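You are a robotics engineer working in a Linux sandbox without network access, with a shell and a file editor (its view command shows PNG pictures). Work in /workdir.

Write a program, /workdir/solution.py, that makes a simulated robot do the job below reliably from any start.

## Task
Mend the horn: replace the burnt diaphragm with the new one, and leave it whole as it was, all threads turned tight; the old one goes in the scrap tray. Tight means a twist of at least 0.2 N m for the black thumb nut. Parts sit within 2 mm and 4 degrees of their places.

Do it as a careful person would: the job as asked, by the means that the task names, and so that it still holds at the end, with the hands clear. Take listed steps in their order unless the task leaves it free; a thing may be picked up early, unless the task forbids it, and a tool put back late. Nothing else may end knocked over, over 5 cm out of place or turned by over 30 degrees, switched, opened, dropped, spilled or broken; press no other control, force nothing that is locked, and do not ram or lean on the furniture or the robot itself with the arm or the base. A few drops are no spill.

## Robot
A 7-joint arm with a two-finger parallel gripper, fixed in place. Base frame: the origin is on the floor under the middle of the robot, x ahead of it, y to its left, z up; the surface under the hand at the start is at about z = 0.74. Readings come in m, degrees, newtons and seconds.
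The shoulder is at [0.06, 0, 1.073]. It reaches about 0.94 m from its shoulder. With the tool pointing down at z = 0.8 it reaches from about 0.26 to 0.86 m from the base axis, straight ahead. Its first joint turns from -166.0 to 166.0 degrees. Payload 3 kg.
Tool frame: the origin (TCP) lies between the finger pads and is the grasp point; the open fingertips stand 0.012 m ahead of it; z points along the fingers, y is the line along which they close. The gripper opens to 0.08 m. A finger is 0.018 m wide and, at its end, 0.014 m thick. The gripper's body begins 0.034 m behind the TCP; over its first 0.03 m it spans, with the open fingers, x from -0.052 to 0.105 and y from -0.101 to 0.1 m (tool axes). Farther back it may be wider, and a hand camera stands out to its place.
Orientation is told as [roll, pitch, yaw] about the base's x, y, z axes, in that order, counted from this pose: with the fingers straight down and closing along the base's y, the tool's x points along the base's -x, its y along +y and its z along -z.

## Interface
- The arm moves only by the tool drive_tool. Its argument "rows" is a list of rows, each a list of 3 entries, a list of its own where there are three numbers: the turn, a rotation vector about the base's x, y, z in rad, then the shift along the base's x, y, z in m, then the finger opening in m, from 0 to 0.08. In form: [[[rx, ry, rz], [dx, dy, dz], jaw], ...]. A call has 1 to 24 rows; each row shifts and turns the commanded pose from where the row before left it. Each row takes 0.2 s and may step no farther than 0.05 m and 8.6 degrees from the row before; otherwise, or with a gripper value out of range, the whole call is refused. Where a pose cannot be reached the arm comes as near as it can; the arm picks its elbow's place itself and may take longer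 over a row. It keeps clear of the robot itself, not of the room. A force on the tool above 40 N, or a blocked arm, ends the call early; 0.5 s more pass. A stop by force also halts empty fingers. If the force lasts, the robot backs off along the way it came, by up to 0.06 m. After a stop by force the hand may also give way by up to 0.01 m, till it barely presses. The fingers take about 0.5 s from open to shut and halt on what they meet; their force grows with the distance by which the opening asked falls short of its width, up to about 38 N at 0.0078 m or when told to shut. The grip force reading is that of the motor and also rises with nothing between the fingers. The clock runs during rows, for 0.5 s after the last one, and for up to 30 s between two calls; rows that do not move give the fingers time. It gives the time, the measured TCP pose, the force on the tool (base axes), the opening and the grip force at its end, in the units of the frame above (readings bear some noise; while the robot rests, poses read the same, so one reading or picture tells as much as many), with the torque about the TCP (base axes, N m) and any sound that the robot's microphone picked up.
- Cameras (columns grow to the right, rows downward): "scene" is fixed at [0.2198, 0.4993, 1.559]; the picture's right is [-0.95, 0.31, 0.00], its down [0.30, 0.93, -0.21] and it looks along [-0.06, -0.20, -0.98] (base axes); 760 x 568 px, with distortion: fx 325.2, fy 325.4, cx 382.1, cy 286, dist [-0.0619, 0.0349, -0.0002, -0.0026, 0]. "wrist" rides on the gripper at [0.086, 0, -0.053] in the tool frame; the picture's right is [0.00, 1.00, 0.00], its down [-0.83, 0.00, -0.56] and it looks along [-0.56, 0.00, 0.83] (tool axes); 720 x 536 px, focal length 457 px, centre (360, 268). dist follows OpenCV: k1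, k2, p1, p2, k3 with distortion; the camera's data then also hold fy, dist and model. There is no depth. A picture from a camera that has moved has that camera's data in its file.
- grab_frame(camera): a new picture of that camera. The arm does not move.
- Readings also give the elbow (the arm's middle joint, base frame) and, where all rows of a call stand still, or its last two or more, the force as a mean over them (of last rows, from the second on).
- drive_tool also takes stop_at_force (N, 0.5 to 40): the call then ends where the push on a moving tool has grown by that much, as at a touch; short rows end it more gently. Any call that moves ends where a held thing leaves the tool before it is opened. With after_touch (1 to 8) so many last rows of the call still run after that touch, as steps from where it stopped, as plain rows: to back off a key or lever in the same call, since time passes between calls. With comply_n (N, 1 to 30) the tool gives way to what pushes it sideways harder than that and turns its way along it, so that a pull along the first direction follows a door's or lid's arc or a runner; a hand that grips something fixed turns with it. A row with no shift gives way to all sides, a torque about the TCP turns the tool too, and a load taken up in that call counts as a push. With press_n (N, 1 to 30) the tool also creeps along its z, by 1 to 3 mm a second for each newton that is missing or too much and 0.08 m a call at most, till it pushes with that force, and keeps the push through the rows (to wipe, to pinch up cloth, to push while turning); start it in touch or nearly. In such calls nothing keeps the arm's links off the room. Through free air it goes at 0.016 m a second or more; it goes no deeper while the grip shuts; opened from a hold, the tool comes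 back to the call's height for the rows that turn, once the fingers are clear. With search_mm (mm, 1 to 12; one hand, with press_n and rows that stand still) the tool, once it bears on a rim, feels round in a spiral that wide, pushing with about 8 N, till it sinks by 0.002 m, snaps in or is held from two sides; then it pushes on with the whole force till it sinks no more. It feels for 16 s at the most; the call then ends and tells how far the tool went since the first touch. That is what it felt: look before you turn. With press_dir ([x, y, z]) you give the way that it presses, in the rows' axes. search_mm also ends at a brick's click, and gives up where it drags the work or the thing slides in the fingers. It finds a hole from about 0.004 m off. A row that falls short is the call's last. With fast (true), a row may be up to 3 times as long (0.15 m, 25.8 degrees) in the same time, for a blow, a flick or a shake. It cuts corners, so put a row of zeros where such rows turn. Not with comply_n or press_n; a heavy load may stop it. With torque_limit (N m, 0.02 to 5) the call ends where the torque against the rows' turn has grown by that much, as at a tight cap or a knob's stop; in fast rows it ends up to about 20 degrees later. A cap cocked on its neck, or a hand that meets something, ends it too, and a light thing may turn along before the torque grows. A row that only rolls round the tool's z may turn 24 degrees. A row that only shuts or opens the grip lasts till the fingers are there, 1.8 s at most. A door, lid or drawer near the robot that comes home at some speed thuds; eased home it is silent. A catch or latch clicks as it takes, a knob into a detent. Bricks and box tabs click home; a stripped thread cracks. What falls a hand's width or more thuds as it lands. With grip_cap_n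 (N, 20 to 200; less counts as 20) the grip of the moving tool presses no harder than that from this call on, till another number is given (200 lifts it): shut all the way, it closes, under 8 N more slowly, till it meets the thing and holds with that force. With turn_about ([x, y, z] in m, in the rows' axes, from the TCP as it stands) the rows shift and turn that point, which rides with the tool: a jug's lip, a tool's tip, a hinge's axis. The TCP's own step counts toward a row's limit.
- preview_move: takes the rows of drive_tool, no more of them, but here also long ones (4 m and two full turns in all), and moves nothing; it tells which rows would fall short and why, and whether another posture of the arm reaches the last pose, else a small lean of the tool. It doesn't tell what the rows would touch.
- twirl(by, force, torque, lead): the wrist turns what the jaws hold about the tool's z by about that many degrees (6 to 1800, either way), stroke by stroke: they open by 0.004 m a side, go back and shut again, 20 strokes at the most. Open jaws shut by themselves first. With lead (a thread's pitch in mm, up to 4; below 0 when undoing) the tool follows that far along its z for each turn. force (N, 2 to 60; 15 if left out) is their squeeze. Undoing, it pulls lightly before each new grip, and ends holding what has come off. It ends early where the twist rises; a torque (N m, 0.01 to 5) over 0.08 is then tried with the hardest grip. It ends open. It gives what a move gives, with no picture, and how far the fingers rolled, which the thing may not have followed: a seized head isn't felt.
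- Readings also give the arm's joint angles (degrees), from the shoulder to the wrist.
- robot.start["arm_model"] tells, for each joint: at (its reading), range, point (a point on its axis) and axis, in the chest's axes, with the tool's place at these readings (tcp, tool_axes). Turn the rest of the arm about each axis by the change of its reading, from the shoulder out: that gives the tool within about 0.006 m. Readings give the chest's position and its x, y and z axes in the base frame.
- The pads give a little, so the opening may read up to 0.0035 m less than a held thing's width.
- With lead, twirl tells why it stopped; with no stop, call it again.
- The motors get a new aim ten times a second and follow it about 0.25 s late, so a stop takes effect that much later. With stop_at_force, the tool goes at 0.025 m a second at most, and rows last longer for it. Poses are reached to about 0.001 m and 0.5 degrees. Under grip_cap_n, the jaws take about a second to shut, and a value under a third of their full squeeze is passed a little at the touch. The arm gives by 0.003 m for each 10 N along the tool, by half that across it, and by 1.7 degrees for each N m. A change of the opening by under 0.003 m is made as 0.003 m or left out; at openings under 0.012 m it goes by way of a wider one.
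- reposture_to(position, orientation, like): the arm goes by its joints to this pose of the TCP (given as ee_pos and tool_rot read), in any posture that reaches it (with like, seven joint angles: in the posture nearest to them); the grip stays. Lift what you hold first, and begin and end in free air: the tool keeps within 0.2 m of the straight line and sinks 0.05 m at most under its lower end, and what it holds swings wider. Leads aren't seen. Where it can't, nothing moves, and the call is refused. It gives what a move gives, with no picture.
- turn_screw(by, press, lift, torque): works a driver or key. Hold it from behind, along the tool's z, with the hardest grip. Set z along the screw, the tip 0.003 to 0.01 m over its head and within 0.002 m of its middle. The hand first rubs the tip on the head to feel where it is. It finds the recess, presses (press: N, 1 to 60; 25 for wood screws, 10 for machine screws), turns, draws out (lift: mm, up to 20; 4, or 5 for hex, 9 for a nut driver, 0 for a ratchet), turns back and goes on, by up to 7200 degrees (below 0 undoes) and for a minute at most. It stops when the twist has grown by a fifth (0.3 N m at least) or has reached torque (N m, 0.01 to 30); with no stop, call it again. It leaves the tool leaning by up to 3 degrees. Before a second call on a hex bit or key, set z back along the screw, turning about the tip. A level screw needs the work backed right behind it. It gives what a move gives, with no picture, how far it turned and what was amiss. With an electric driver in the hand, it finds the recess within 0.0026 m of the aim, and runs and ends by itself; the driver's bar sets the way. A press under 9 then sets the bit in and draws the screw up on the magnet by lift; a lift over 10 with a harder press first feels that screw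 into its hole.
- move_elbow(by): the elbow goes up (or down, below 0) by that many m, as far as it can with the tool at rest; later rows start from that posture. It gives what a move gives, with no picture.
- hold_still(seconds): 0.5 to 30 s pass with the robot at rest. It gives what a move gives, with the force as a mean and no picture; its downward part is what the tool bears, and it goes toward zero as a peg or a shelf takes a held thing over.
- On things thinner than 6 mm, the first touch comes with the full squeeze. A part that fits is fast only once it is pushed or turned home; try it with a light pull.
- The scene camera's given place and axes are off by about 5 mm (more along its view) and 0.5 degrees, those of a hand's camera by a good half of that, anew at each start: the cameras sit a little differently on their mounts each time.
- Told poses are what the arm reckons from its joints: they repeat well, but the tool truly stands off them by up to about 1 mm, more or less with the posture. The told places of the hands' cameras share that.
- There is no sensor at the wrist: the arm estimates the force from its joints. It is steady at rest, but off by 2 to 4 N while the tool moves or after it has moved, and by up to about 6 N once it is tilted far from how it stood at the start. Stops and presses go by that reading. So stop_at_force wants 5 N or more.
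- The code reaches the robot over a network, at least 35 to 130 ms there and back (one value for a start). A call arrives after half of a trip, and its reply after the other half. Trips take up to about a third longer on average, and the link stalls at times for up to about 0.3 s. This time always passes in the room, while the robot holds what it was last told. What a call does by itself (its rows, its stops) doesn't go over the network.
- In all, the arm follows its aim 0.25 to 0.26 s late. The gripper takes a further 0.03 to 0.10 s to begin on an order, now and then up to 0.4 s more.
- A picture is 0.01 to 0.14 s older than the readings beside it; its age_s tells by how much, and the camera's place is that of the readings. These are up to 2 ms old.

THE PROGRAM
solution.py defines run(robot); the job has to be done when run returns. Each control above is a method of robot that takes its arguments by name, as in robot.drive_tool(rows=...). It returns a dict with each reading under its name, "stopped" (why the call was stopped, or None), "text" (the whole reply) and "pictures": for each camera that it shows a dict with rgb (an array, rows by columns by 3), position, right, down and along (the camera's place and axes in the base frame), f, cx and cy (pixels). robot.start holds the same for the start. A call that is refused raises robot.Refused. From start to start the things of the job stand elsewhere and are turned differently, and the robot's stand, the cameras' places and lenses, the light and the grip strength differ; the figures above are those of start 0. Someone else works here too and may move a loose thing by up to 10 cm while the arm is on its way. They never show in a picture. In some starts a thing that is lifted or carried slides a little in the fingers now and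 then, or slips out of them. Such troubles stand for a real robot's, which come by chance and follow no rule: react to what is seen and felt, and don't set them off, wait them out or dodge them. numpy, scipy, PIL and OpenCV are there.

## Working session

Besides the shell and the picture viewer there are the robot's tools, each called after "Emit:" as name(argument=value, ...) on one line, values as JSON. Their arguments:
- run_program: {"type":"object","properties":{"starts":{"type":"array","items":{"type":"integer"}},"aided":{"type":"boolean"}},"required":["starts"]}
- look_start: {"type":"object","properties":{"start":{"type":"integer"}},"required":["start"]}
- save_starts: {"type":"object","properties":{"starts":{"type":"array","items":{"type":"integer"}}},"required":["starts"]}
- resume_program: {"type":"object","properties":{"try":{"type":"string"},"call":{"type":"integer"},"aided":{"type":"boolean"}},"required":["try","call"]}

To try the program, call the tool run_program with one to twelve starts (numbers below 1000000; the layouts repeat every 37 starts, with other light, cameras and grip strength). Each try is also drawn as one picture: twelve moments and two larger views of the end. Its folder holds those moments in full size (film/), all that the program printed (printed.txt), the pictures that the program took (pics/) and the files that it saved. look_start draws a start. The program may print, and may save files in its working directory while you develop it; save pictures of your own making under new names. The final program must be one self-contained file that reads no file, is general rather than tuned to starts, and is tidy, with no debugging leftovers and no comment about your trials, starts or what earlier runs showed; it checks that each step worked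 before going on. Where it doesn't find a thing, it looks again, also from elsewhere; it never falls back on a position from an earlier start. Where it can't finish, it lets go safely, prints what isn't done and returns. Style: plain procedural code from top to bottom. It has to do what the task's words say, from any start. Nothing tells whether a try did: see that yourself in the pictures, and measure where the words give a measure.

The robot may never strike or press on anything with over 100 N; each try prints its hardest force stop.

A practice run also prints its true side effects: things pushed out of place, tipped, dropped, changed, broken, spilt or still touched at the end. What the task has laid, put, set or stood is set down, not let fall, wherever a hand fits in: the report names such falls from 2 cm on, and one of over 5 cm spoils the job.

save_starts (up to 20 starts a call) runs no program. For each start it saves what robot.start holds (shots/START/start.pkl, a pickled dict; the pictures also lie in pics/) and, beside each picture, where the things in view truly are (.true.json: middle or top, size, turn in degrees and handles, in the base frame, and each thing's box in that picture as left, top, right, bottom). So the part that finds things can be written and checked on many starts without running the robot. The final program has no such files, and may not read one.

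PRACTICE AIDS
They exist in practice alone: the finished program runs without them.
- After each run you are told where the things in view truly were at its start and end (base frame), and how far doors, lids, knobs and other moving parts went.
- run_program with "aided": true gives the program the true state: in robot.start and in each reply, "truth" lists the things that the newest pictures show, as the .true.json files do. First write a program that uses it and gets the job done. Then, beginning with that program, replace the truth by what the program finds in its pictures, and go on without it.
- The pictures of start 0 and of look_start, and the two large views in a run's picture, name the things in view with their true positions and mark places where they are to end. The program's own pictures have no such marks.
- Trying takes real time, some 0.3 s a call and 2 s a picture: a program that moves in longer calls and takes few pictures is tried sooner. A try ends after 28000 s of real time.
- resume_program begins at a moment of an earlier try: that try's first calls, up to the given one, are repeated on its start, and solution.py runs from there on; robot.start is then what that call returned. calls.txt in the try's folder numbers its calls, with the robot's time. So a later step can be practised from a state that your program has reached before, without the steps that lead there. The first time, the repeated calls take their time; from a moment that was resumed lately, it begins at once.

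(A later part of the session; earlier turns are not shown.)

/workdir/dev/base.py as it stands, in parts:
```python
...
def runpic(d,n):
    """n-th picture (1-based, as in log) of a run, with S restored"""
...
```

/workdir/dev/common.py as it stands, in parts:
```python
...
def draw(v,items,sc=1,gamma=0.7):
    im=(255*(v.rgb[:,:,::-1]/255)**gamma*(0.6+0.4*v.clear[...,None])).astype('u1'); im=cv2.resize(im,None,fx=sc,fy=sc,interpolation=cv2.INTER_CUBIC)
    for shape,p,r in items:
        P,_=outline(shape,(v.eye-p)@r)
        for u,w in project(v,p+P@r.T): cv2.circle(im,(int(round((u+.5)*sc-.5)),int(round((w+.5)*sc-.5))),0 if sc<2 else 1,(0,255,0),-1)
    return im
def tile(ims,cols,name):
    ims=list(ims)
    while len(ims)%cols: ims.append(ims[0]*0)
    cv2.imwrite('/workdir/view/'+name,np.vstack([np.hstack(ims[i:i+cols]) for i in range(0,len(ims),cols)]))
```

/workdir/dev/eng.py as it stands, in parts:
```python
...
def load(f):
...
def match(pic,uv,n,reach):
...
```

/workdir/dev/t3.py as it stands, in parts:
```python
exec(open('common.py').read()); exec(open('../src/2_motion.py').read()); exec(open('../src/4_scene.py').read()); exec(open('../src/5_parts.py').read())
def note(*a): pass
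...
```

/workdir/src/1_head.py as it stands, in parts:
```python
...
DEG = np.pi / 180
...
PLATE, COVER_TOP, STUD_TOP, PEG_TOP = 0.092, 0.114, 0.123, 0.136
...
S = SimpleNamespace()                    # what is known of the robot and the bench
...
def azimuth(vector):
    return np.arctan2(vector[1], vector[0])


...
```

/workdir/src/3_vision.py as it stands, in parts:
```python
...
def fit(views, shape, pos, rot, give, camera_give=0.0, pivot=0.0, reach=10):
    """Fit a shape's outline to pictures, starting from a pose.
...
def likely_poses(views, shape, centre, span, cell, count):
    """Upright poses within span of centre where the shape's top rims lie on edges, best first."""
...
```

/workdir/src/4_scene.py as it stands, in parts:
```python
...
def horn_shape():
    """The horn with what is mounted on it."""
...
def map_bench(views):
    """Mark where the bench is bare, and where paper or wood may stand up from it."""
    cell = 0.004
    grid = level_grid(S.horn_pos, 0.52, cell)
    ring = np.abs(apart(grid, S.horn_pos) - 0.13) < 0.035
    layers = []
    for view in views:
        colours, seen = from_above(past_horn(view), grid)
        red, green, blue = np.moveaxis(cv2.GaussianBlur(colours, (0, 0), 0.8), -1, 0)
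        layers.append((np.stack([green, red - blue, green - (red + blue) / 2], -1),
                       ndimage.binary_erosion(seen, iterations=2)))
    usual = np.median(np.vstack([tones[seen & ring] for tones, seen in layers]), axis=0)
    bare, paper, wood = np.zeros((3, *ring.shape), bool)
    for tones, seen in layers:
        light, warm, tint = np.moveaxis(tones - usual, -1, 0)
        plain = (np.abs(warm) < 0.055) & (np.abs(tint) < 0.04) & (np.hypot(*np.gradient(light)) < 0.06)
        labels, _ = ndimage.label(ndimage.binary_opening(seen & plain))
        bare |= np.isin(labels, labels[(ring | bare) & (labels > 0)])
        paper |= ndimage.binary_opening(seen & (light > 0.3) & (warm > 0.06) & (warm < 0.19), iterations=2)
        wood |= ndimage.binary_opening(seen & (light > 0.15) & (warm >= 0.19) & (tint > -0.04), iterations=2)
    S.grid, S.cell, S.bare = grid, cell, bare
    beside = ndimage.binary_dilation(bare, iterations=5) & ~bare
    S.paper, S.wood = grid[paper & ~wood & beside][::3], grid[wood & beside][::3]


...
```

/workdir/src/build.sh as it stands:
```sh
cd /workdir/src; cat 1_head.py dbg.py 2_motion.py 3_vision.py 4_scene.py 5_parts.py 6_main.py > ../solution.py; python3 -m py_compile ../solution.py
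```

View /workdir/view/a.png

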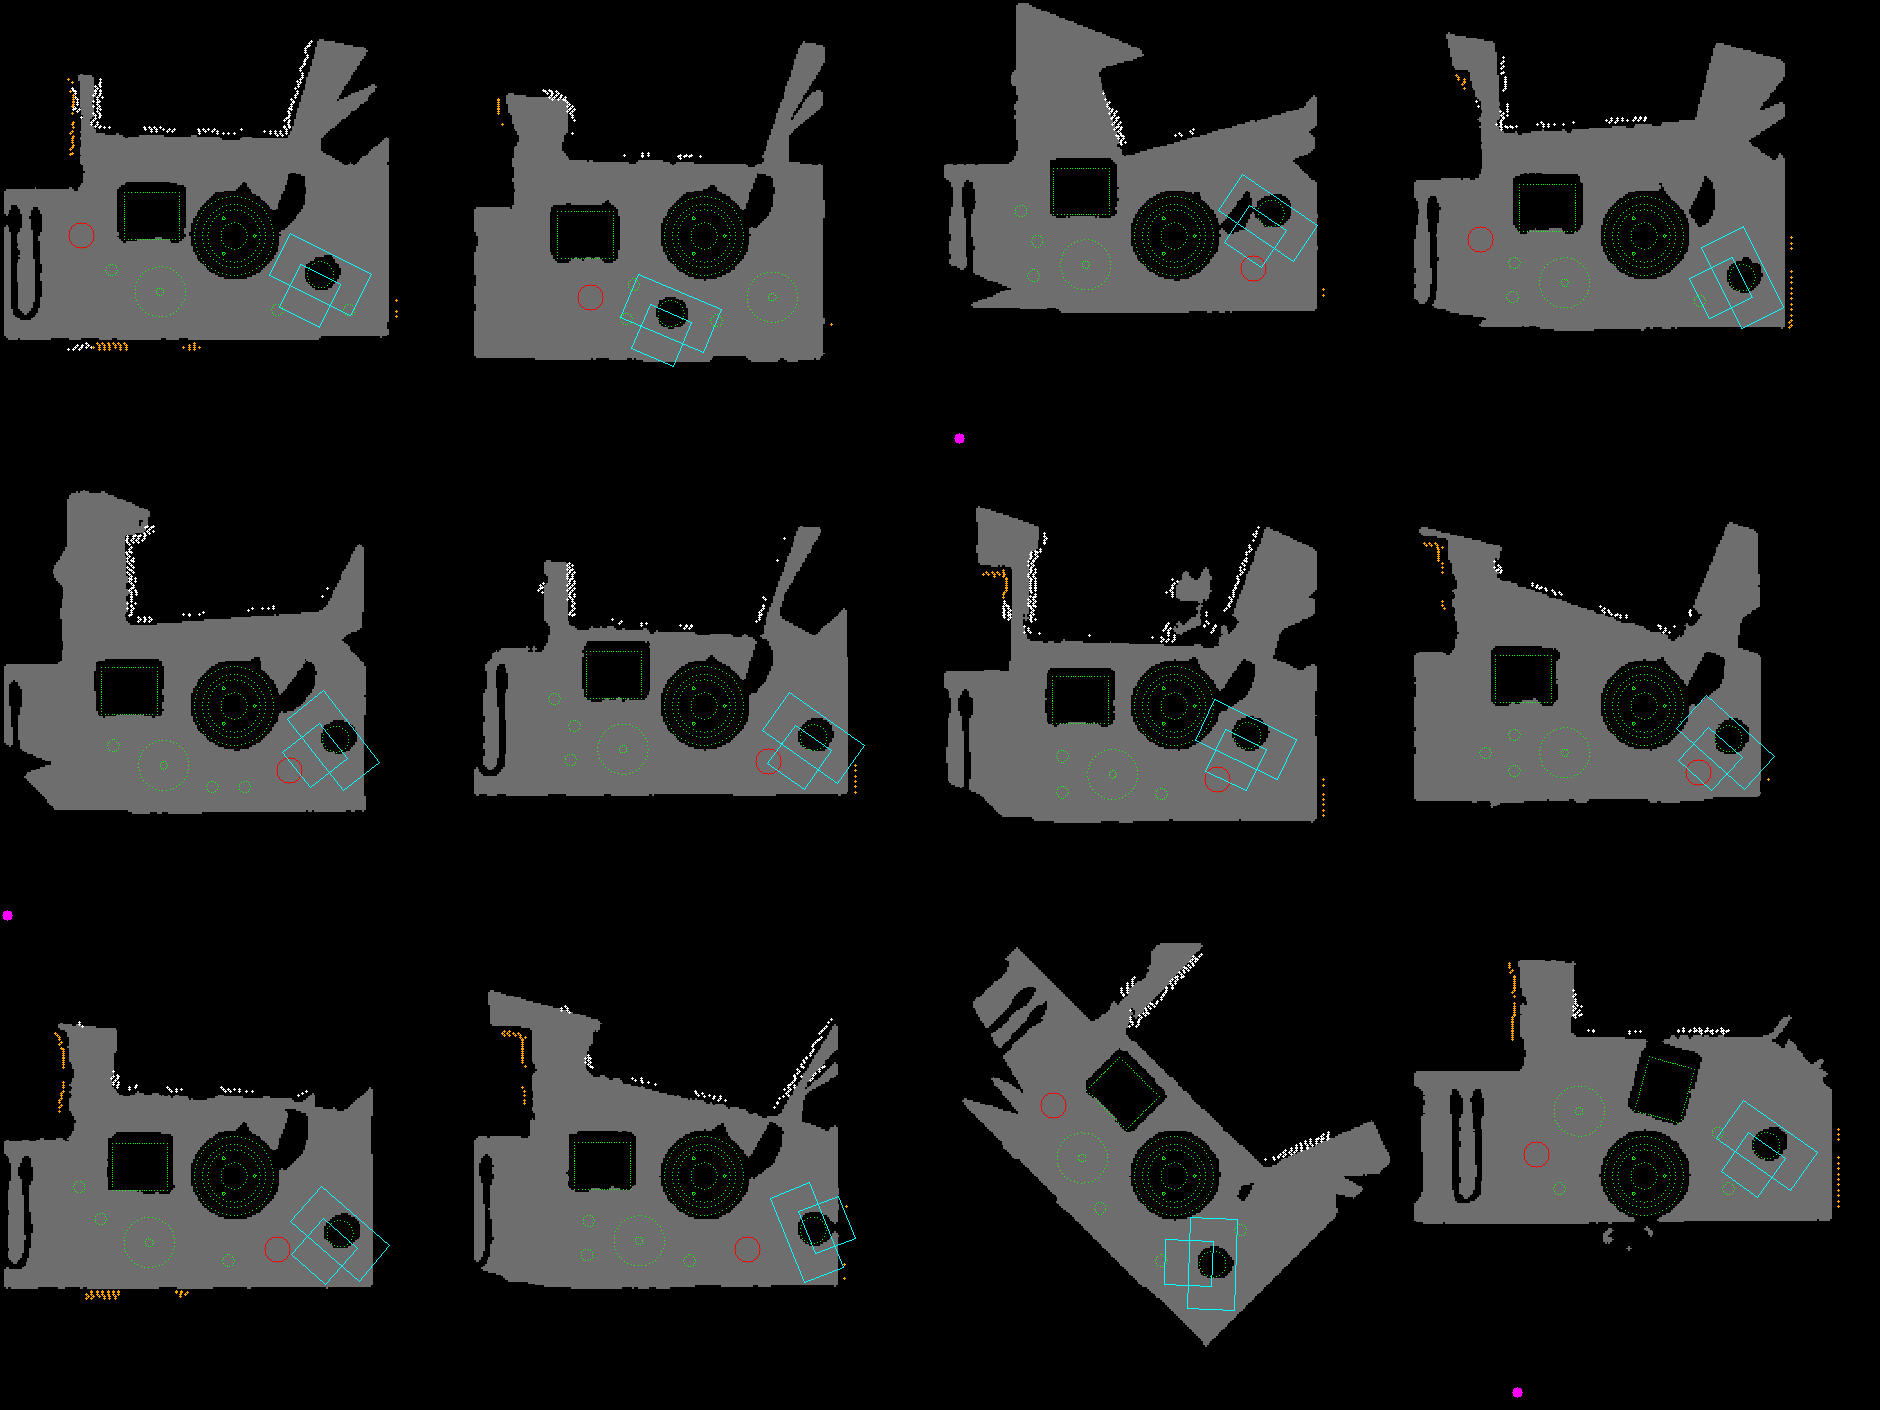

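```bash
cd /workdir && cat > dev/ed.py <<'E'
def sub(p,a,b):
    p='/workdir/'+p; s=open(p).read(); assert s.count(a)==1,(p,s.count(a),a); open(p,'w').write(s.replace(a,b))
def between(p,a,b,new):
    p='/workdir/'+p; s=open(p).read(); i=s.index(a); j=s.index(b,i) if b else len(s); open(p,'w').write(s[:i]+new+s[j:])
E
python3 - <<'E'
exec(open('/workdir/dev/ed.py').read())
sub('src/4_scene.py','seen & (light > 0.3) & (warm > 0.06) & (warm < 0.19), iterations=2)','seen & (light > 0.2) & (warm > 0.05) & (warm < 0.19))')
sub('src/4_scene.py','ndimage.binary_dilation(bare, iterations=5) & ~bare','ndimage.binary_dilation(bare, iterations=7) & ~ndimage.binary_dilation(bare)')
E
cd dev && python3 t3.py >/dev/null; cd ..; sh src/build.sh; python3 -c "
import cv2; a=cv2.imread('view/a.png'); cv2.imwrite('view/a.png',cv2.resize(a,None,fx=.6,fy=.6,interpolation=3))"
```

```text
(no output)
```

View /workdir/view/a.png

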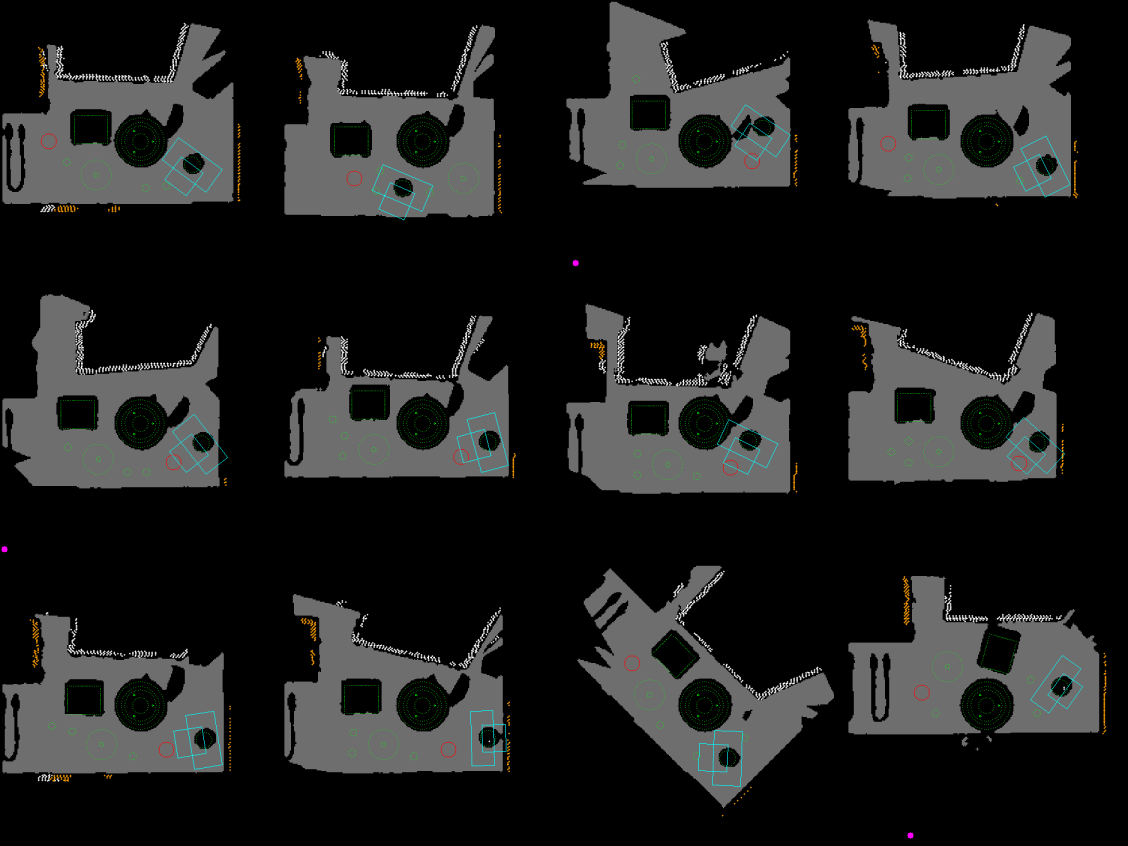

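Emit:
run_program(starts=[5,28,15,0,8,20,32,35,4,13,16,29], aided=true)

```text
start 5: the program ran to its end; ended at 1037 s after 473 calls; force stops 0; side effects: none; picture: runs/017_start5/film.png
truly, at the start (base frame, m): horn driver middle [0.536, 0.451, 0.801], turned 51.0 degrees; diaphragm middle [0.754, 0.504, 0.749], turned 65.0 degrees; driver cover middle [0.536, 0.451, 0.854], turned 51.0 degrees; black thumb nut middle [0.5, 0.479, 0.862], turned 51.0 degrees; black thumb nut middle [0.529, 0.405, 0.862], turned 51.0 degrees; black thumb nut middle [0.578, 0.468, 0.862], turned 51.0 degrees; scrap tray top [0.33, 0.55, 0.744], turned 0.0 degrees
truly, at the end (base frame, m): horn driver middle [0.534, 0.453, 0.801], turned 51.0 degrees; driver cover middle [0.534, 0.454, 0.854], turned 51.0 degrees; black thumb nut middle [0.499, 0.483, 0.862], turned 13.0 degrees; black thumb nut middle [0.527, 0.408, 0.862], turned -173.0 degrees; black thumb nut middle [0.577, 0.47, 0.862], turned -169.0 degrees; burnt diaphragm middle [0.329, 0.55, 0.753], turned 142.0 degrees; scrap tray top [0.33, 0.55, 0.744], turned 0.0 degrees; scrap tray middle [0.33, 0.55, 0.752], turned 0.0 degrees; horn driver leaflet middle [0.596, 0.779, 0.873], turned 16.0 degrees
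The horn is mended.

start 28: the program ran to its end; ended at 989 s after 450 calls; force stops 0; side effects: none; picture: runs/017_start28/film.png
truly, at the start (base frame, m): horn driver middle [0.557, 0.574, 0.801], turned -1.0 degrees; diaphragm middle [0.799, 0.455, 0.749], turned 36.0 degrees; driver cover middle [0.557, 0.574, 0.854], turned -1.0 degrees; black thumb nut middle [0.558, 0.62, 0.862], turned -1.0 degrees; black thumb nut middle [0.516, 0.552, 0.862], turned -1.0 degrees; black thumb nut middle [0.596, 0.55, 0.862], turned -1.0 degrees; scrap tray top [0.33, 0.6, 0.744], turned 0.0 degrees
truly, at the end (base frame, m): horn driver middle [0.556, 0.573, 0.801], turned -3.0 degrees; driver cover middle [0.556, 0.573, 0.854], turned -3.0 degrees; black thumb nut middle [0.558, 0.619, 0.862], turned 147.0 degrees; black thumb nut middle [0.515, 0.551, 0.862], turned 140.0 degrees; black thumb nut middle [0.594, 0.548, 0.862], turned 131.0 degrees; burnt diaphragm middle [0.33, 0.601, 0.753], turned 25.0 degrees; scrap tray top [0.33, 0.6, 0.744], turned 0.0 degrees; horn driver leaflet middle [0.527, 0.846, 0.873], turned -14.0 degrees; scrap tray middle [0.33, 0.6, 0.752], turned 0.0 degrees
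the new diaphragm slipped out of the fingers
The horn is mended.

start 15: the program ran to its end; ended at 447 s after 225 calls; force stops 0; side effects: none; picture: runs/017_start15/film.png
truly, at the start (base frame, m): horn driver middle [0.59, 0.536, 0.801], turned -1.0 degrees; diaphragm middle [0.753, 0.473, 0.749], turned 18.0 degrees; driver cover middle [0.59, 0.536, 0.854], turned -1.0 degrees; black thumb nut middle [0.591, 0.582, 0.862], turned -1.0 degrees; black thumb nut middle [0.55, 0.514, 0.862], turned -1.0 degrees; black thumb nut middle [0.629, 0.512, 0.862], turned -1.0 degrees; scrap tray top [0.38, 0.55, 0.744], turned 0.0 degrees; blue plug middle [0.076, 0.538, 0.747], turned 0.0 degrees; blue plug middle [0.124, 0.538, 0.747], turned 0.0 degrees; test speaker middle [0.1, 0.685, 0.786], turned 0.0 degrees; yellow plug middle [-0.006, 0.539, 0.747], turned 0.0 degrees; blue lead middle [0.1, 0.414, 0.743]; crossover unit middle [-0.165, 0.685, 0.777], turned 0.0 degrees
truly, at the end (base frame, m): horn driver middle [0.589, 0.536, 0.802], turned -1.0 degrees; diaphragm middle [0.766, 0.531, 0.749], turned 18.0 degrees; driver cover middle [0.454, 0.385, 0.762], turned -32.0 degrees; black thumb nut middle [0.566, 0.341, 0.748], turned 38.0 degrees; black thumb nut middle [0.346, 0.433, 0.748], turned 65.0 degrees; black thumb nut middle [0.27, 0.448, 0.748], turned 51.0 degrees; burnt diaphragm middle [0.381, 0.552, 0.753], turned 153.0 degrees; scrap tray top [0.38, 0.55, 0.744], turned 0.0 degrees; scrap tray middle [0.38, 0.55, 0.752], turned 0.0 degrees
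the hand cannot get at the new diaphragm
the hand cannot get at the new diaphragm
the hand cannot get at the new diaphragm
the hand cannot get at the new diaphragm
the hand cannot get at the new diaphragm
the hand cannot get at the new diaphragm
Not done: seat the new diaphragm; put the cover back; tighten nut 1; tighten nut 2; tighten nut 3.

start 0: the program ran to its end; ended at 889 s after 417 calls; force stops 0; side effects: none; picture: runs/017_start0/film.png
truly, at the start (base frame, m): horn driver middle [0.484, 0.447, 0.801], turned -1.0 degrees; diaphragm middle [0.692, 0.478, 0.749], turned -23.0 degrees; driver cover middle [0.484, 0.447, 0.854], turned -1.0 degrees; black thumb nut middle [0.485, 0.493, 0.862], turned -1.0 degrees; black thumb nut middle [0.444, 0.425, 0.862], turned -1.0 degrees; black thumb nut middle [0.523, 0.424, 0.862], turned -1.0 degrees; scrap tray top [0.28, 0.5, 0.744], turned 0.0 degrees; test speaker middle [0.0, 0.635, 0.786], turned 0.0 degrees; blue plug middle [0.024, 0.488, 0.747], turned 0.0 degrees; blue lead middle [0.0, 0.364, 0.743]; scrap tray middle [0.28, 0.5, 0.752], turned 0.0 degrees
truly, at the end (base frame, m): horn driver middle [0.483, 0.448, 0.801], turned 0.0 degrees; driver cover middle [0.483, 0.448, 0.854], turned 0.0 degrees; black thumb nut middle [0.483, 0.494, 0.862], turned 168.0 degrees; black thumb nut middle [0.443, 0.425, 0.862], turned 154.0 degrees; black thumb nut middle [0.523, 0.425, 0.862], turned 134.0 degrees; burnt diaphragm middle [0.281, 0.501, 0.753], turned 30.0 degrees; scrap tray top [0.28, 0.5, 0.744], turned 0.0 degrees; scrap tray middle [0.28, 0.5, 0.752], turned 0.0 degrees; horn driver leaflet middle [0.365, 0.78, 0.873], turned 6.0 degrees
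The horn is mended.

start 8: the program ran to its end; ended at 459 s after 221 calls; force stops 0; side effects: none; picture: runs/017_start8/film.png
truly, at the start (base frame, m): horn driver middle [0.563, 0.575, 0.801], turned 19.0 degrees; diaphragm middle [0.734, 0.481, 0.749], turned -79.0 degrees; driver cover middle [0.563, 0.575, 0.854], turned 19.0 degrees; black thumb nut middle [0.547, 0.618, 0.862], turned 19.0 degrees; black thumb nut middle [0.533, 0.54, 0.862], turned 19.0 degrees; black thumb nut middle [0.608, 0.566, 0.862], turned 19.0 degrees; scrap tray top [0.28, 0.65, 0.744], turned 0.0 degrees
truly, at the end (base frame, m): horn driver middle [0.562, 0.574, 0.802], turned 19.0 degrees; diaphragm middle [0.759, 0.576, 0.749], turned -79.0 degrees; driver cover middle [0.378, 0.483, 0.762], turned 38.0 degrees; black thumb nut middle [0.27, 0.531, 0.748], turned 94.0 degrees; black thumb nut middle [0.262, 0.456, 0.748], turned 92.0 degrees; black thumb nut middle [0.419, 0.668, 0.748], turned 18.0 degrees; burnt diaphragm middle [0.279, 0.65, 0.753], turned -88.0 degrees; scrap tray top [0.28, 0.65, 0.744], turned 0.0 degrees
the hand cannot get at the new diaphragm
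the hand cannot get at the new diaphragm
the hand cannot get at the new diaphragm
the hand cannot get at the new diaphragm
the hand cannot get at the new diaphragm
the hand cannot get at the new diaphragm
Not done: seat the new diaphragm; put the cover back; tighten nut 1; tighten nut 2; tighten nut 3.

start 20: the program ran to its end; ended at 956 s after 451 calls; force stops 2, the hardest at 40 N; side effects: none; picture: runs/017_start20/film.png
truly, at the start (base frame, m): horn driver middle [0.557, 0.575, 0.801], turned 22.0 degrees; diaphragm middle [0.556, 0.396, 0.749], turned 42.0 degrees; driver cover middle [0.557, 0.575, 0.854], turned 22.0 degrees; black thumb nut middle [0.54, 0.617, 0.862], turned 22.0 degrees; black thumb nut middle [0.529, 0.538, 0.862], turned 22.0 degrees; black thumb nut middle [0.603, 0.568, 0.862], turned 22.0 degrees; scrap tray top [0.33, 0.6, 0.744], turned 0.0 degrees; blue lead middle [0.05, 0.464, 0.743]; blue plug middle [0.026, 0.588, 0.747], turned 0.0 degrees; blue plug middle [0.074, 0.588, 0.747], turned 0.0 degrees; yellow plug middle [-0.056, 0.589, 0.747], turned 0.0 degrees
truly, at the end (base frame, m): horn driver middle [0.561, 0.574, 0.801], turned 23.0 degrees; driver cover middle [0.561, 0.574, 0.854], turned 23.0 degrees; black thumb nut middle [0.543, 0.616, 0.862], turned 172.0 degrees; black thumb nut middle [0.533, 0.537, 0.862], turned -161.0 degrees; black thumb nut middle [0.606, 0.568, 0.862], turned 134.0 degrees; burnt diaphragm middle [0.328, 0.602, 0.753], turned 159.0 degrees; scrap tray top [0.33, 0.6, 0.744], turned 0.0 degrees; horn driver leaflet middle [0.448, 0.807, 0.873], turned 0.0 degrees; scrap tray middle [0.33, 0.6, 0.752], turned 0.0 degrees
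the arm fell short: stopped in row 2: the force on the tool passed its limit at 40 N (the readings are from after the stop); the commanded pose is now the measured one
the arm fell short: None
the arm fell short: None
the arm fell short: stopped in row 2: the force on the tool passed its limit at 40 N (the readings are from after the stop); the commanded pose is now the measured one
the new diaphragm did not come to rest on its place
The horn is mended.

start 32: the program ran to its end; ended at 911 s after 445 calls; force stops 0; side effects: none; picture: runs/017_start32/film.png
truly, at the start (base frame, m): horn driver middle [0.666, 0.044, 0.801], turned -26.0 degrees; diaphragm middle [0.748, -0.151, 0.749], turned -36.0 degrees; driver cover middle [0.666, 0.044, 0.854], turned -26.0 degrees; black thumb nut middle [0.686, 0.086, 0.862], turned -26.0 degrees; black thumb nut middle [0.62, 0.042, 0.862], turned -26.0 degrees; black thumb nut middle [0.691, 0.006, 0.862], turned -26.0 degrees; scrap tray top [0.552, 0.226, 0.744], turned -45.0 degrees
truly, at the end (base frame, m): horn driver middle [0.666, 0.045, 0.801], turned -26.0 degrees; driver cover middle [0.666, 0.045, 0.854], turned -26.0 degrees; black thumb nut middle [0.686, 0.087, 0.862], turned 132.0 degrees; black thumb nut middle [0.62, 0.042, 0.862], turned 128.0 degrees; black thumb nut middle [0.691, 0.007, 0.862], turned 123.0 degrees; burnt diaphragm middle [0.553, 0.226, 0.753], turned -125.0 degrees; scrap tray top [0.552, 0.226, 0.744], turned -45.0 degrees; horn driver leaflet middle [0.773, 0.279, 0.873], turned -44.0 degrees; scrap tray middle [0.552, 0.226, 0.752], turned -45.0 degrees
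The horn is mended.

start 35: the program ran to its end; ended at 884 s after 424 calls; force stops 0; side effects: none; picture: runs/017_start35/film.png
truly, at the start (base frame, m): horn driver middle [0.342, 0.481, 0.801], turned 9.0 degrees; diaphragm middle [0.616, 0.545, 0.749], turned -8.0 degrees; driver cover middle [0.342, 0.481, 0.854], turned 9.0 degrees; black thumb nut middle [0.335, 0.526, 0.862], turned 9.0 degrees; black thumb nut middle [0.306, 0.452, 0.862], turned 9.0 degrees; black thumb nut middle [0.385, 0.464, 0.862], turned 9.0 degrees; scrap tray top [0.384, 0.673, 0.744], turned 75.0 degrees
truly, at the end (base frame, m): horn driver middle [0.343, 0.481, 0.801], turned 10.0 degrees; driver cover middle [0.343, 0.482, 0.854], turned 10.0 degrees; black thumb nut middle [0.335, 0.527, 0.862], turned 161.0 degrees; black thumb nut middle [0.307, 0.452, 0.862], turned 131.0 degrees; black thumb nut middle [0.386, 0.465, 0.862], turned 162.0 degrees; burnt diaphragm middle [0.384, 0.674, 0.753], turned 94.0 degrees; scrap tray top [0.384, 0.673, 0.744], turned 75.0 degrees; scrap tray middle [0.384, 0.673, 0.752], turned 75.0 degrees
searched [0.3169, -0.6763, 0.0411]
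The horn is mended.

start 4: the program ran to its end; ended at 132 s after 79 calls; force stops 0; side effects: none; picture: runs/017_start4/film.png
truly, at the start (base frame, m): horn driver middle [0.46, 0.395, 0.801], turned 0.0 degrees; diaphragm middle [0.6, 0.472, 0.749], turned 27.0 degrees; driver cover middle [0.46, 0.394, 0.854], turned 0.0 degrees; black thumb nut middle [0.46, 0.441, 0.862], turned 0.0 degrees; black thumb nut middle [0.42, 0.371, 0.862], turned 0.0 degrees; black thumb nut middle [0.5, 0.372, 0.862], turned 0.0 degrees; scrap tray top [0.28, 0.5, 0.744], turned 0.0 degrees
truly, at the end (base frame, m): horn driver middle [0.46, 0.395, 0.801], turned 0.0 degrees; diaphragm middle [0.6, 0.472, 0.749], turned 27.0 degrees; driver cover middle [0.46, 0.394, 0.854], turned 0.0 degrees; black thumb nut middle [0.46, 0.441, 0.862], turned 0.0 degrees; black thumb nut middle [0.42, 0.371, 0.862], turned 0.0 degrees; black thumb nut middle [0.5, 0.372, 0.862], turned 0.0 degrees; scrap tray top [0.28, 0.5, 0.744], turned 0.0 degrees; scrap tray middle [0.28, 0.5, 0.752], turned 0.0 degrees; horn driver leaflet middle [0.441, 0.719, 0.873], turned -8.0 degrees
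the horn is not where it was seen
the horn is not where it was seen
the horn is not where it was seen
the horn is not where it was seen
the horn is not where it was seen
the horn is not where it was seen
Not done: look the bench over; undo nut 1; undo nut 2; undo nut 3; lift the cover off; scrap the burnt diaphragm; seat the new diaphragm; put the cover back; tighten nut 1; tighten nut 2; tighten nut 3.

start 13: the program ran to its end; ended at 1623 s after 496 calls; force stops 0; side effects: none; picture: runs/017_start13/film.png
truly, at the start (base frame, m): horn driver middle [0.486, 0.496, 0.801], turned 31.0 degrees; diaphragm middle [0.695, 0.527, 0.749], turned 41.0 degrees; driver cover middle [0.486, 0.496, 0.854], turned 31.0 degrees; black thumb nut middle [0.462, 0.535, 0.862], turned 31.0 degrees; black thumb nut middle [0.463, 0.456, 0.862], turned 31.0 degrees; black thumb nut middle [0.532, 0.497, 0.862], turned 31.0 degrees; scrap tray top [0.28, 0.65, 0.744], turned 0.0 degrees
truly, at the end (base frame, m): horn driver middle [0.517, 0.48, 0.801], turned 29.0 degrees; driver cover middle [0.517, 0.48, 0.854], turned 29.0 degrees; black thumb nut middle [0.494, 0.52, 0.862], turned -160.0 degrees; black thumb nut middle [0.143, 0.613, 0.748], turned 119.0 degrees; black thumb nut middle [0.563, 0.479, 0.862], turned -131.0 degrees; burnt diaphragm middle [0.281, 0.653, 0.753], turned 167.0 degrees; scrap tray top [0.28, 0.652, 0.744], turned -1.0 degrees; horn driver leaflet middle [0.577, 0.794, 0.873], turned 2.0 degrees; scrap tray middle [0.28, 0.652, 0.752], turned -1.0 degrees
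the thumb nut slipped out of the fingers
the thumb nut slipped out of the fingers
the thumb nut is not where it was set down
searched [0.8759, -1.5876, -6.375]
the nut could not be turned: None
the horn had to be looked for again
a nut does not get tight
a nut does not get tight
a nut does not get tight
a nut does not get tight
Not done: tighten nut 2; tighten nut 3.

start 16: the program ran to its end; ended at 987 s after 472 calls; force stops 0; side effects: none; picture: runs/017_start16/film.png
truly, at the start (base frame, m): horn driver middle [0.469, 0.507, 0.801], turned 6.0 degrees; diaphragm middle [0.314, 0.323, 0.749], turned -169.0 degrees; driver cover middle [0.469, 0.507, 0.854], turned 6.0 degrees; black thumb nut middle [0.464, 0.553, 0.862], turned 6.0 degrees; black thumb nut middle [0.432, 0.48, 0.862], turned 6.0 degrees; black thumb nut middle [0.511, 0.488, 0.862], turned 6.0 degrees; scrap tray top [0.23, 0.5, 0.744], turned 0.0 degrees
truly, at the end (base frame, m): horn driver middle [0.469, 0.506, 0.801], turned 7.0 degrees; driver cover middle [0.47, 0.506, 0.854], turned 7.0 degrees; black thumb nut middle [0.464, 0.552, 0.862], turned 178.0 degrees; black thumb nut middle [0.432, 0.479, 0.862], turned 156.0 degrees; black thumb nut middle [0.511, 0.488, 0.862], turned -14.0 degrees; burnt diaphragm middle [0.229, 0.5, 0.753], turned 26.0 degrees; scrap tray top [0.23, 0.5, 0.744], turned 0.0 degrees; horn driver leaflet middle [0.314, 0.754, 0.873], turned 0.0 degrees; scrap tray middle [0.23, 0.5, 0.752], turned 0.0 degrees
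the new diaphragm was not found
the new diaphragm was not found
The horn is mended.

start 29: the program ran to its end; ended at 923 s after 453 calls; force stops 0; side effects: none; picture: runs/017_start29/film.png
truly, at the start (base frame, m): horn driver middle [0.542, 0.562, 0.801], turned -32.0 degrees; diaphragm middle [0.724, 0.517, 0.749], turned 66.0 degrees; driver cover middle [0.542, 0.561, 0.854], turned -32.0 degrees; black thumb nut middle [0.567, 0.6, 0.862], turned -32.0 degrees; black thumb nut middle [0.496, 0.563, 0.862], turned -32.0 degrees; black thumb nut middle [0.564, 0.521, 0.862], turned -32.0 degrees; scrap tray top [0.33, 0.65, 0.744], turned 0.0 degrees
truly, at the end (base frame, m): horn driver middle [0.541, 0.562, 0.801], turned -33.0 degrees; driver cover middle [0.541, 0.563, 0.854], turned -33.0 degrees; black thumb nut middle [0.566, 0.601, 0.862], turned 112.0 degrees; black thumb nut middle [0.495, 0.565, 0.862], turned 114.0 degrees; black thumb nut middle [0.562, 0.521, 0.862], turned -64.0 degrees; burnt diaphragm middle [0.329, 0.652, 0.753], turned 156.0 degrees; scrap tray top [0.33, 0.651, 0.744], turned 0.0 degrees; scrap tray middle [0.33, 0.651, 0.752], turned 0.0 degrees; horn driver leaflet middle [0.512, 0.867, 0.873], turned 4.0 degrees
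searched [0.052, 0.2953, 0.0538]
The horn is mended.
```

```bash
cd /workdir && cat > dev/moves.py <<'E'
import sys,re,glob,pickle,numpy as np
# list jumps of things that were not held
for d in sorted(glob.glob('/workdir/runs/%s_start*'%sys.argv[1])):
    L=open(d+'/log.txt').read().split('\n'); P=pickle.load(open(d+'/pics.pkl','rb')); last={}; step=''; t=''
    for l in L:
        if l.startswith('=='): step=l
        m=re.search(r' t(\d+\.\d) p',l)
        if m: t=m.group(1)
        m=re.match(r' +PIC (\d+)',l)
        if m:
            p=P[int(m.group(1))-1]
            for T in p['truth']:
                n=T['name']; c=np.array(T['centre'])
                if n in('diaphragm','horn driver','scrap tray'):
                    if n in last and np.linalg.norm((c-last[n])[:2])>0.012 and c[2]<0.81 and last[n][2]<0.81 and not (p['held'] and 'dia' in p['held'][0]):
                        print(d.split('/')[-1],step,t,n,last[n],c,'r %.3f -> %.3f'%(np.hypot(last[n][0]-.06,last[n][1]),np.hypot(c[0]-.06,c[1])))
                    last[n]=c
E
python3 dev/moves.py 017; python3 dev/moves.py 016; grep -a -A22 "== seat the new" runs/017_start8/log.txt | cut -c1-150; grep -a "PIC 1 \|calibration view" runs/017_start4/log.txt | head -6
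```

```text
017_start13 == tighten nut 2 714.3 805.3 horn driver [0.486 0.496 0.801] [0.517 0.48  0.801] r 0.654 -> 0.663
017_start15 == seat the new diaphragm 430.7 435.9 diaphragm [0.753 0.473 0.749] [0.766 0.531 0.749] r 0.839 -> 0.883
017_start28 == seat the new diaphragm 427.8 460.9 diaphragm [0.799 0.455 0.749] [0.679 0.429 0.749] r 0.868 -> 0.753
017_start28 == seat the new diaphragm 427.8 464.0 diaphragm [0.679 0.429 0.749] [0.739 0.383 0.749] r 0.753 -> 0.780
017_start32 == seat the new diaphragm 456.9 462.3 diaphragm [ 0.748 -0.151  0.749] [ 0.708 -0.225  0.749] r 0.704 -> 0.686
017_start8 == seat the new diaphragm 442.1 447.9 diaphragm [0.734 0.481 0.749] [0.759 0.576 0.749] r 0.828 -> 0.906
== seat the new diaphragm 442.1
 pick new diaphragm [0.7325, 0.4805, 0.7405] 20 -10
   drive 16 {} t446.3 p[0.7328, 0.48, 0.9251] r[0.1, -10.0, 55.4] F[1.5, -1.1, -0.3] T[-0.04, 0.2, 0.01] w0.0763 g0 J[34, 60, 0, 47, 3, 62, -22]  
   drive 5 {} t447.9 p[0.7319, 0.4812, 0.804] r[0.2, -10.0, 55.4] F[1.8, -0.5, -1.1] T[0.01, 0.23, -0.06] w0.0763 g0 J[34, 71, 0, 45, 3, 53, -22]  
    PIC 26 noee None w 0.0763 held None
      truth horn[0.562, 0.574, 0.802] y19 t0; diap[0.759, 0.576, 0.749] y-79 t0; cove[0.378, 0.483, 0.762] y38 t0; nut[0.27, 0.531, 0.748] y94 t0; nut
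  see new diaphragm 0.04284 213 [0.7326, 0.4802, 0.7405] False
  see new diaphragm 0.09916 215 [0.7465, 0.4885, 0.7406] False
  see new diaphragm 0.1042 214 [0.7204, 0.4954, 0.7406] False
   drive 5 {} t449.7 p[0.7321, 0.4813, 0.9265] r[0.2, -10.1, 55.4] F[1.0, -1.3, 0.9] T[0.16, 0.19, -0.1] w0.0763 g0 J[34, 60, 1, 47, 3, 62, -21]  
   drive 5 {} t451.3 p[0.6608, 0.4293, 1.0005] r[0.0, 10.2, 36.1] F[3.0, -1.0, -1.2] T[0.13, 0.33, -0.14] w0.0763 g0 J[38, 50, -6, 50, 4, 89, -2]  
    PIC 27 noee None w 0.0763 held None
      truth horn[0.562, 0.574, 0.802] y19 t0; diap[0.759, 0.576, 0.749] y-79 t0; cove[0.378, 0.483, 0.762] y38 t0; nut[0.27, 0.531, 0.748] y94 t0; nut
  see new diaphragm 0.007378 217 [0.733, 0.4807, 0.7405] False
  see new diaphragm 0.9188 219 [0.7588, 0.5767, 0.7404] False
  ring colours new diaphragm [5.564199924468994, 4.5640997886657715, 4.344399929046631] [4.852499961853027, 4.7733001708984375, 4.707200050354004]
  see new diaphragm 0.1527 218 [0.7671, 0.3509, 0.7406] False
  see new diaphragm 0.106 216 [0.5459, 0.5057, 0.7406] False
  see new diaphragm 0.1689 220 [0.8291, 0.4974, 0.7406] False
  see new diaphragm 0.1794 219 [0.8297, 0.5436, 0.7406] False
  see new diaphragm 0.06715 195 [0.5878, 0.6019, 0.8326] False
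 TROUBLE the hand cannot get at the new diaphragm
   drive 2 {} t452.6 p[0.6609, 0.4292, 1.0005] r[0.0, 10.2, 36.1] F[3.0, -0.9, -1.2] T[0.11, 0.34, -0.14] w0.0763 g0 J[38, 50, -6, 50, 4, 89, -2]  
    PIC 1 noee None w 0 held None
  calibration view None None
  calibration view 0.8109 [0.4591, 0.395, 0.7475]
  calibration view 0.5274 [0.4606, 0.3955, 0.7478]
  calibration view None None
  calibration view None None
```

```bash
cd /workdir/dev && cat > t5.py <<'E'
exec(open('base.py').read())
ims=[]
for n in (2,3,4,5):
    v=runpic('017_start4',n); sh=horn_shape()
    F=[fit([v],sh,p,r,[0.01, 0.01, 0.01, 0, 0, 5 * DEG],pivot=COVER_TOP) for p,r in likely_poses([v],sh,S.horn_pos,0.03,0.0015,3)]
    F.append(fit([v],sh,S.horn_pos,S.horn_rot,[0.01, 0.01, 0.01, 0, 0, 5 * DEG],pivot=COVER_TOP,reach=20))
    print(S.horn_pos,[(round(f.score,2),f.count,f.pos,round(azimuth(f.rot[:,0])/DEG)) for f in F])
    ims.append(draw(v,[(sh,F[0].pos,F[0].rot)]))
tile(ims,2,'a.png')
E
python3 t5.py
```

```text
[0.4618 0.397  0.74  ] [(0.27, 636, array([0.4615, 0.3963, 0.7388]), 87), (0.18, 587, array([0.4524, 0.3698, 0.7408]), 116), (0.1, 696, array([0.4729, 0.3699, 0.7394]), 45), (0.77, 603, array([0.4594, 0.3938, 0.7475]), 90)]
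[0.4618 0.397  0.74  ] [(0.81, 643, array([0.4591, 0.395 , 0.7475]), 90), (0.19, 625, array([0.433 , 0.4049, 0.7436]), 59), (0.13, 593, array([0.4689, 0.3738, 0.7413]), 64), (0.81, 643, array([0.4591, 0.395 , 0.7475]), 90)]
[0.4618 0.397  0.74  ] [(0.53, 615, array([0.4606, 0.3955, 0.7478]), 85), (0.77, 620, array([0.4606, 0.3954, 0.7478]), 90)]
[0.4618 0.397  0.74  ] [(0.28, 618, array([0.4586, 0.3956, 0.7402]), 90), (0.13, 662, array([0.4724, 0.4163, 0.7421]), 57), (0.09, 609, array([0.4427, 0.3771, 0.7405]), 1), (0.74, 597, array([0.4613, 0.3949, 0.7478]), 90)]
```

```bash
cd /workdir && cat > dev/show.py <<'E'
import sys,re
d,a,b=sys.argv[1],sys.argv[2],sys.argv[3]
L=open(f'/workdir/runs/{d}/log.txt').read().split('\n')
for i,l in enumerate(L,1):
    if int(a)<=i<=int(b):
        l=re.sub(r' T\[.*?\]','',l); l=re.sub(r' J\[.*?\]','',l) if len(sys.argv)<5 else l
        l=l.replace("{'stop_at_force': ",'f').replace('{} ','').replace('drive ','d').replace(', ',',').replace('the force on the tool','force')
        if 'truth' in l: l=re.sub(r'\b0\.','.',l).replace('truth','T')
        if 'PIC' in l: l=l.split(' noee')[0]
        if 'colours' in l: continue
        print(i,l.strip()[:260 if 'T ' in l else 150])
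E
grep -an "TROUBLE\|^== " runs/017_start13/log.txt | cut -c1-90;  grep -an "TROUBLE" runs/017_start{28,20,16}/log.txt | cut -c1-110
```

```text
1:== look the bench over 0
48:== undo nut 1 35
104: TROUBLE the thumb nut slipped out of the fingers
141:== undo nut 2 155.1
196: TROUBLE the thumb nut slipped out of the fingers
278: TROUBLE the thumb nut is not where it was set down
334:== undo nut 3 330.9
403:== lift the cover off 438.8
439:== scrap the burnt diaphragm 469.1
488:== seat the new diaphragm 514.4
549:== put the cover back 560.6
576:== tighten nut 1 581.7
643:== tighten nut 2 714.3
683: TROUBLE the nut could not be turned: None
695: TROUBLE the horn had to be looked for again
711: TROUBLE a nut does not get tight
732: TROUBLE a nut does not get tight
751: TROUBLE a nut does not get tight
770: TROUBLE a nut does not get tight
runs/017_start28/log.txt:362: TROUBLE the new diaphragm slipped out of the fingers
runs/017_start20/log.txt:353: TROUBLE the arm fell short: stopped in row 2: the force on the tool passed its l
runs/017_start20/log.txt:361: TROUBLE the arm fell short: None
runs/017_start20/log.txt:363: TROUBLE the arm fell short: None
runs/017_start20/log.txt:371: TROUBLE the arm fell short: stopped in row 2: the force on the tool passed its l
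runs/017_start20/log.txt:381: TROUBLE the new diaphragm did not come to rest on its place
runs/017_start16/log.txt:114: TROUBLE the new diaphragm was not found
runs/017_start16/log.txt:228: TROUBLE the new diaphragm was not found
```

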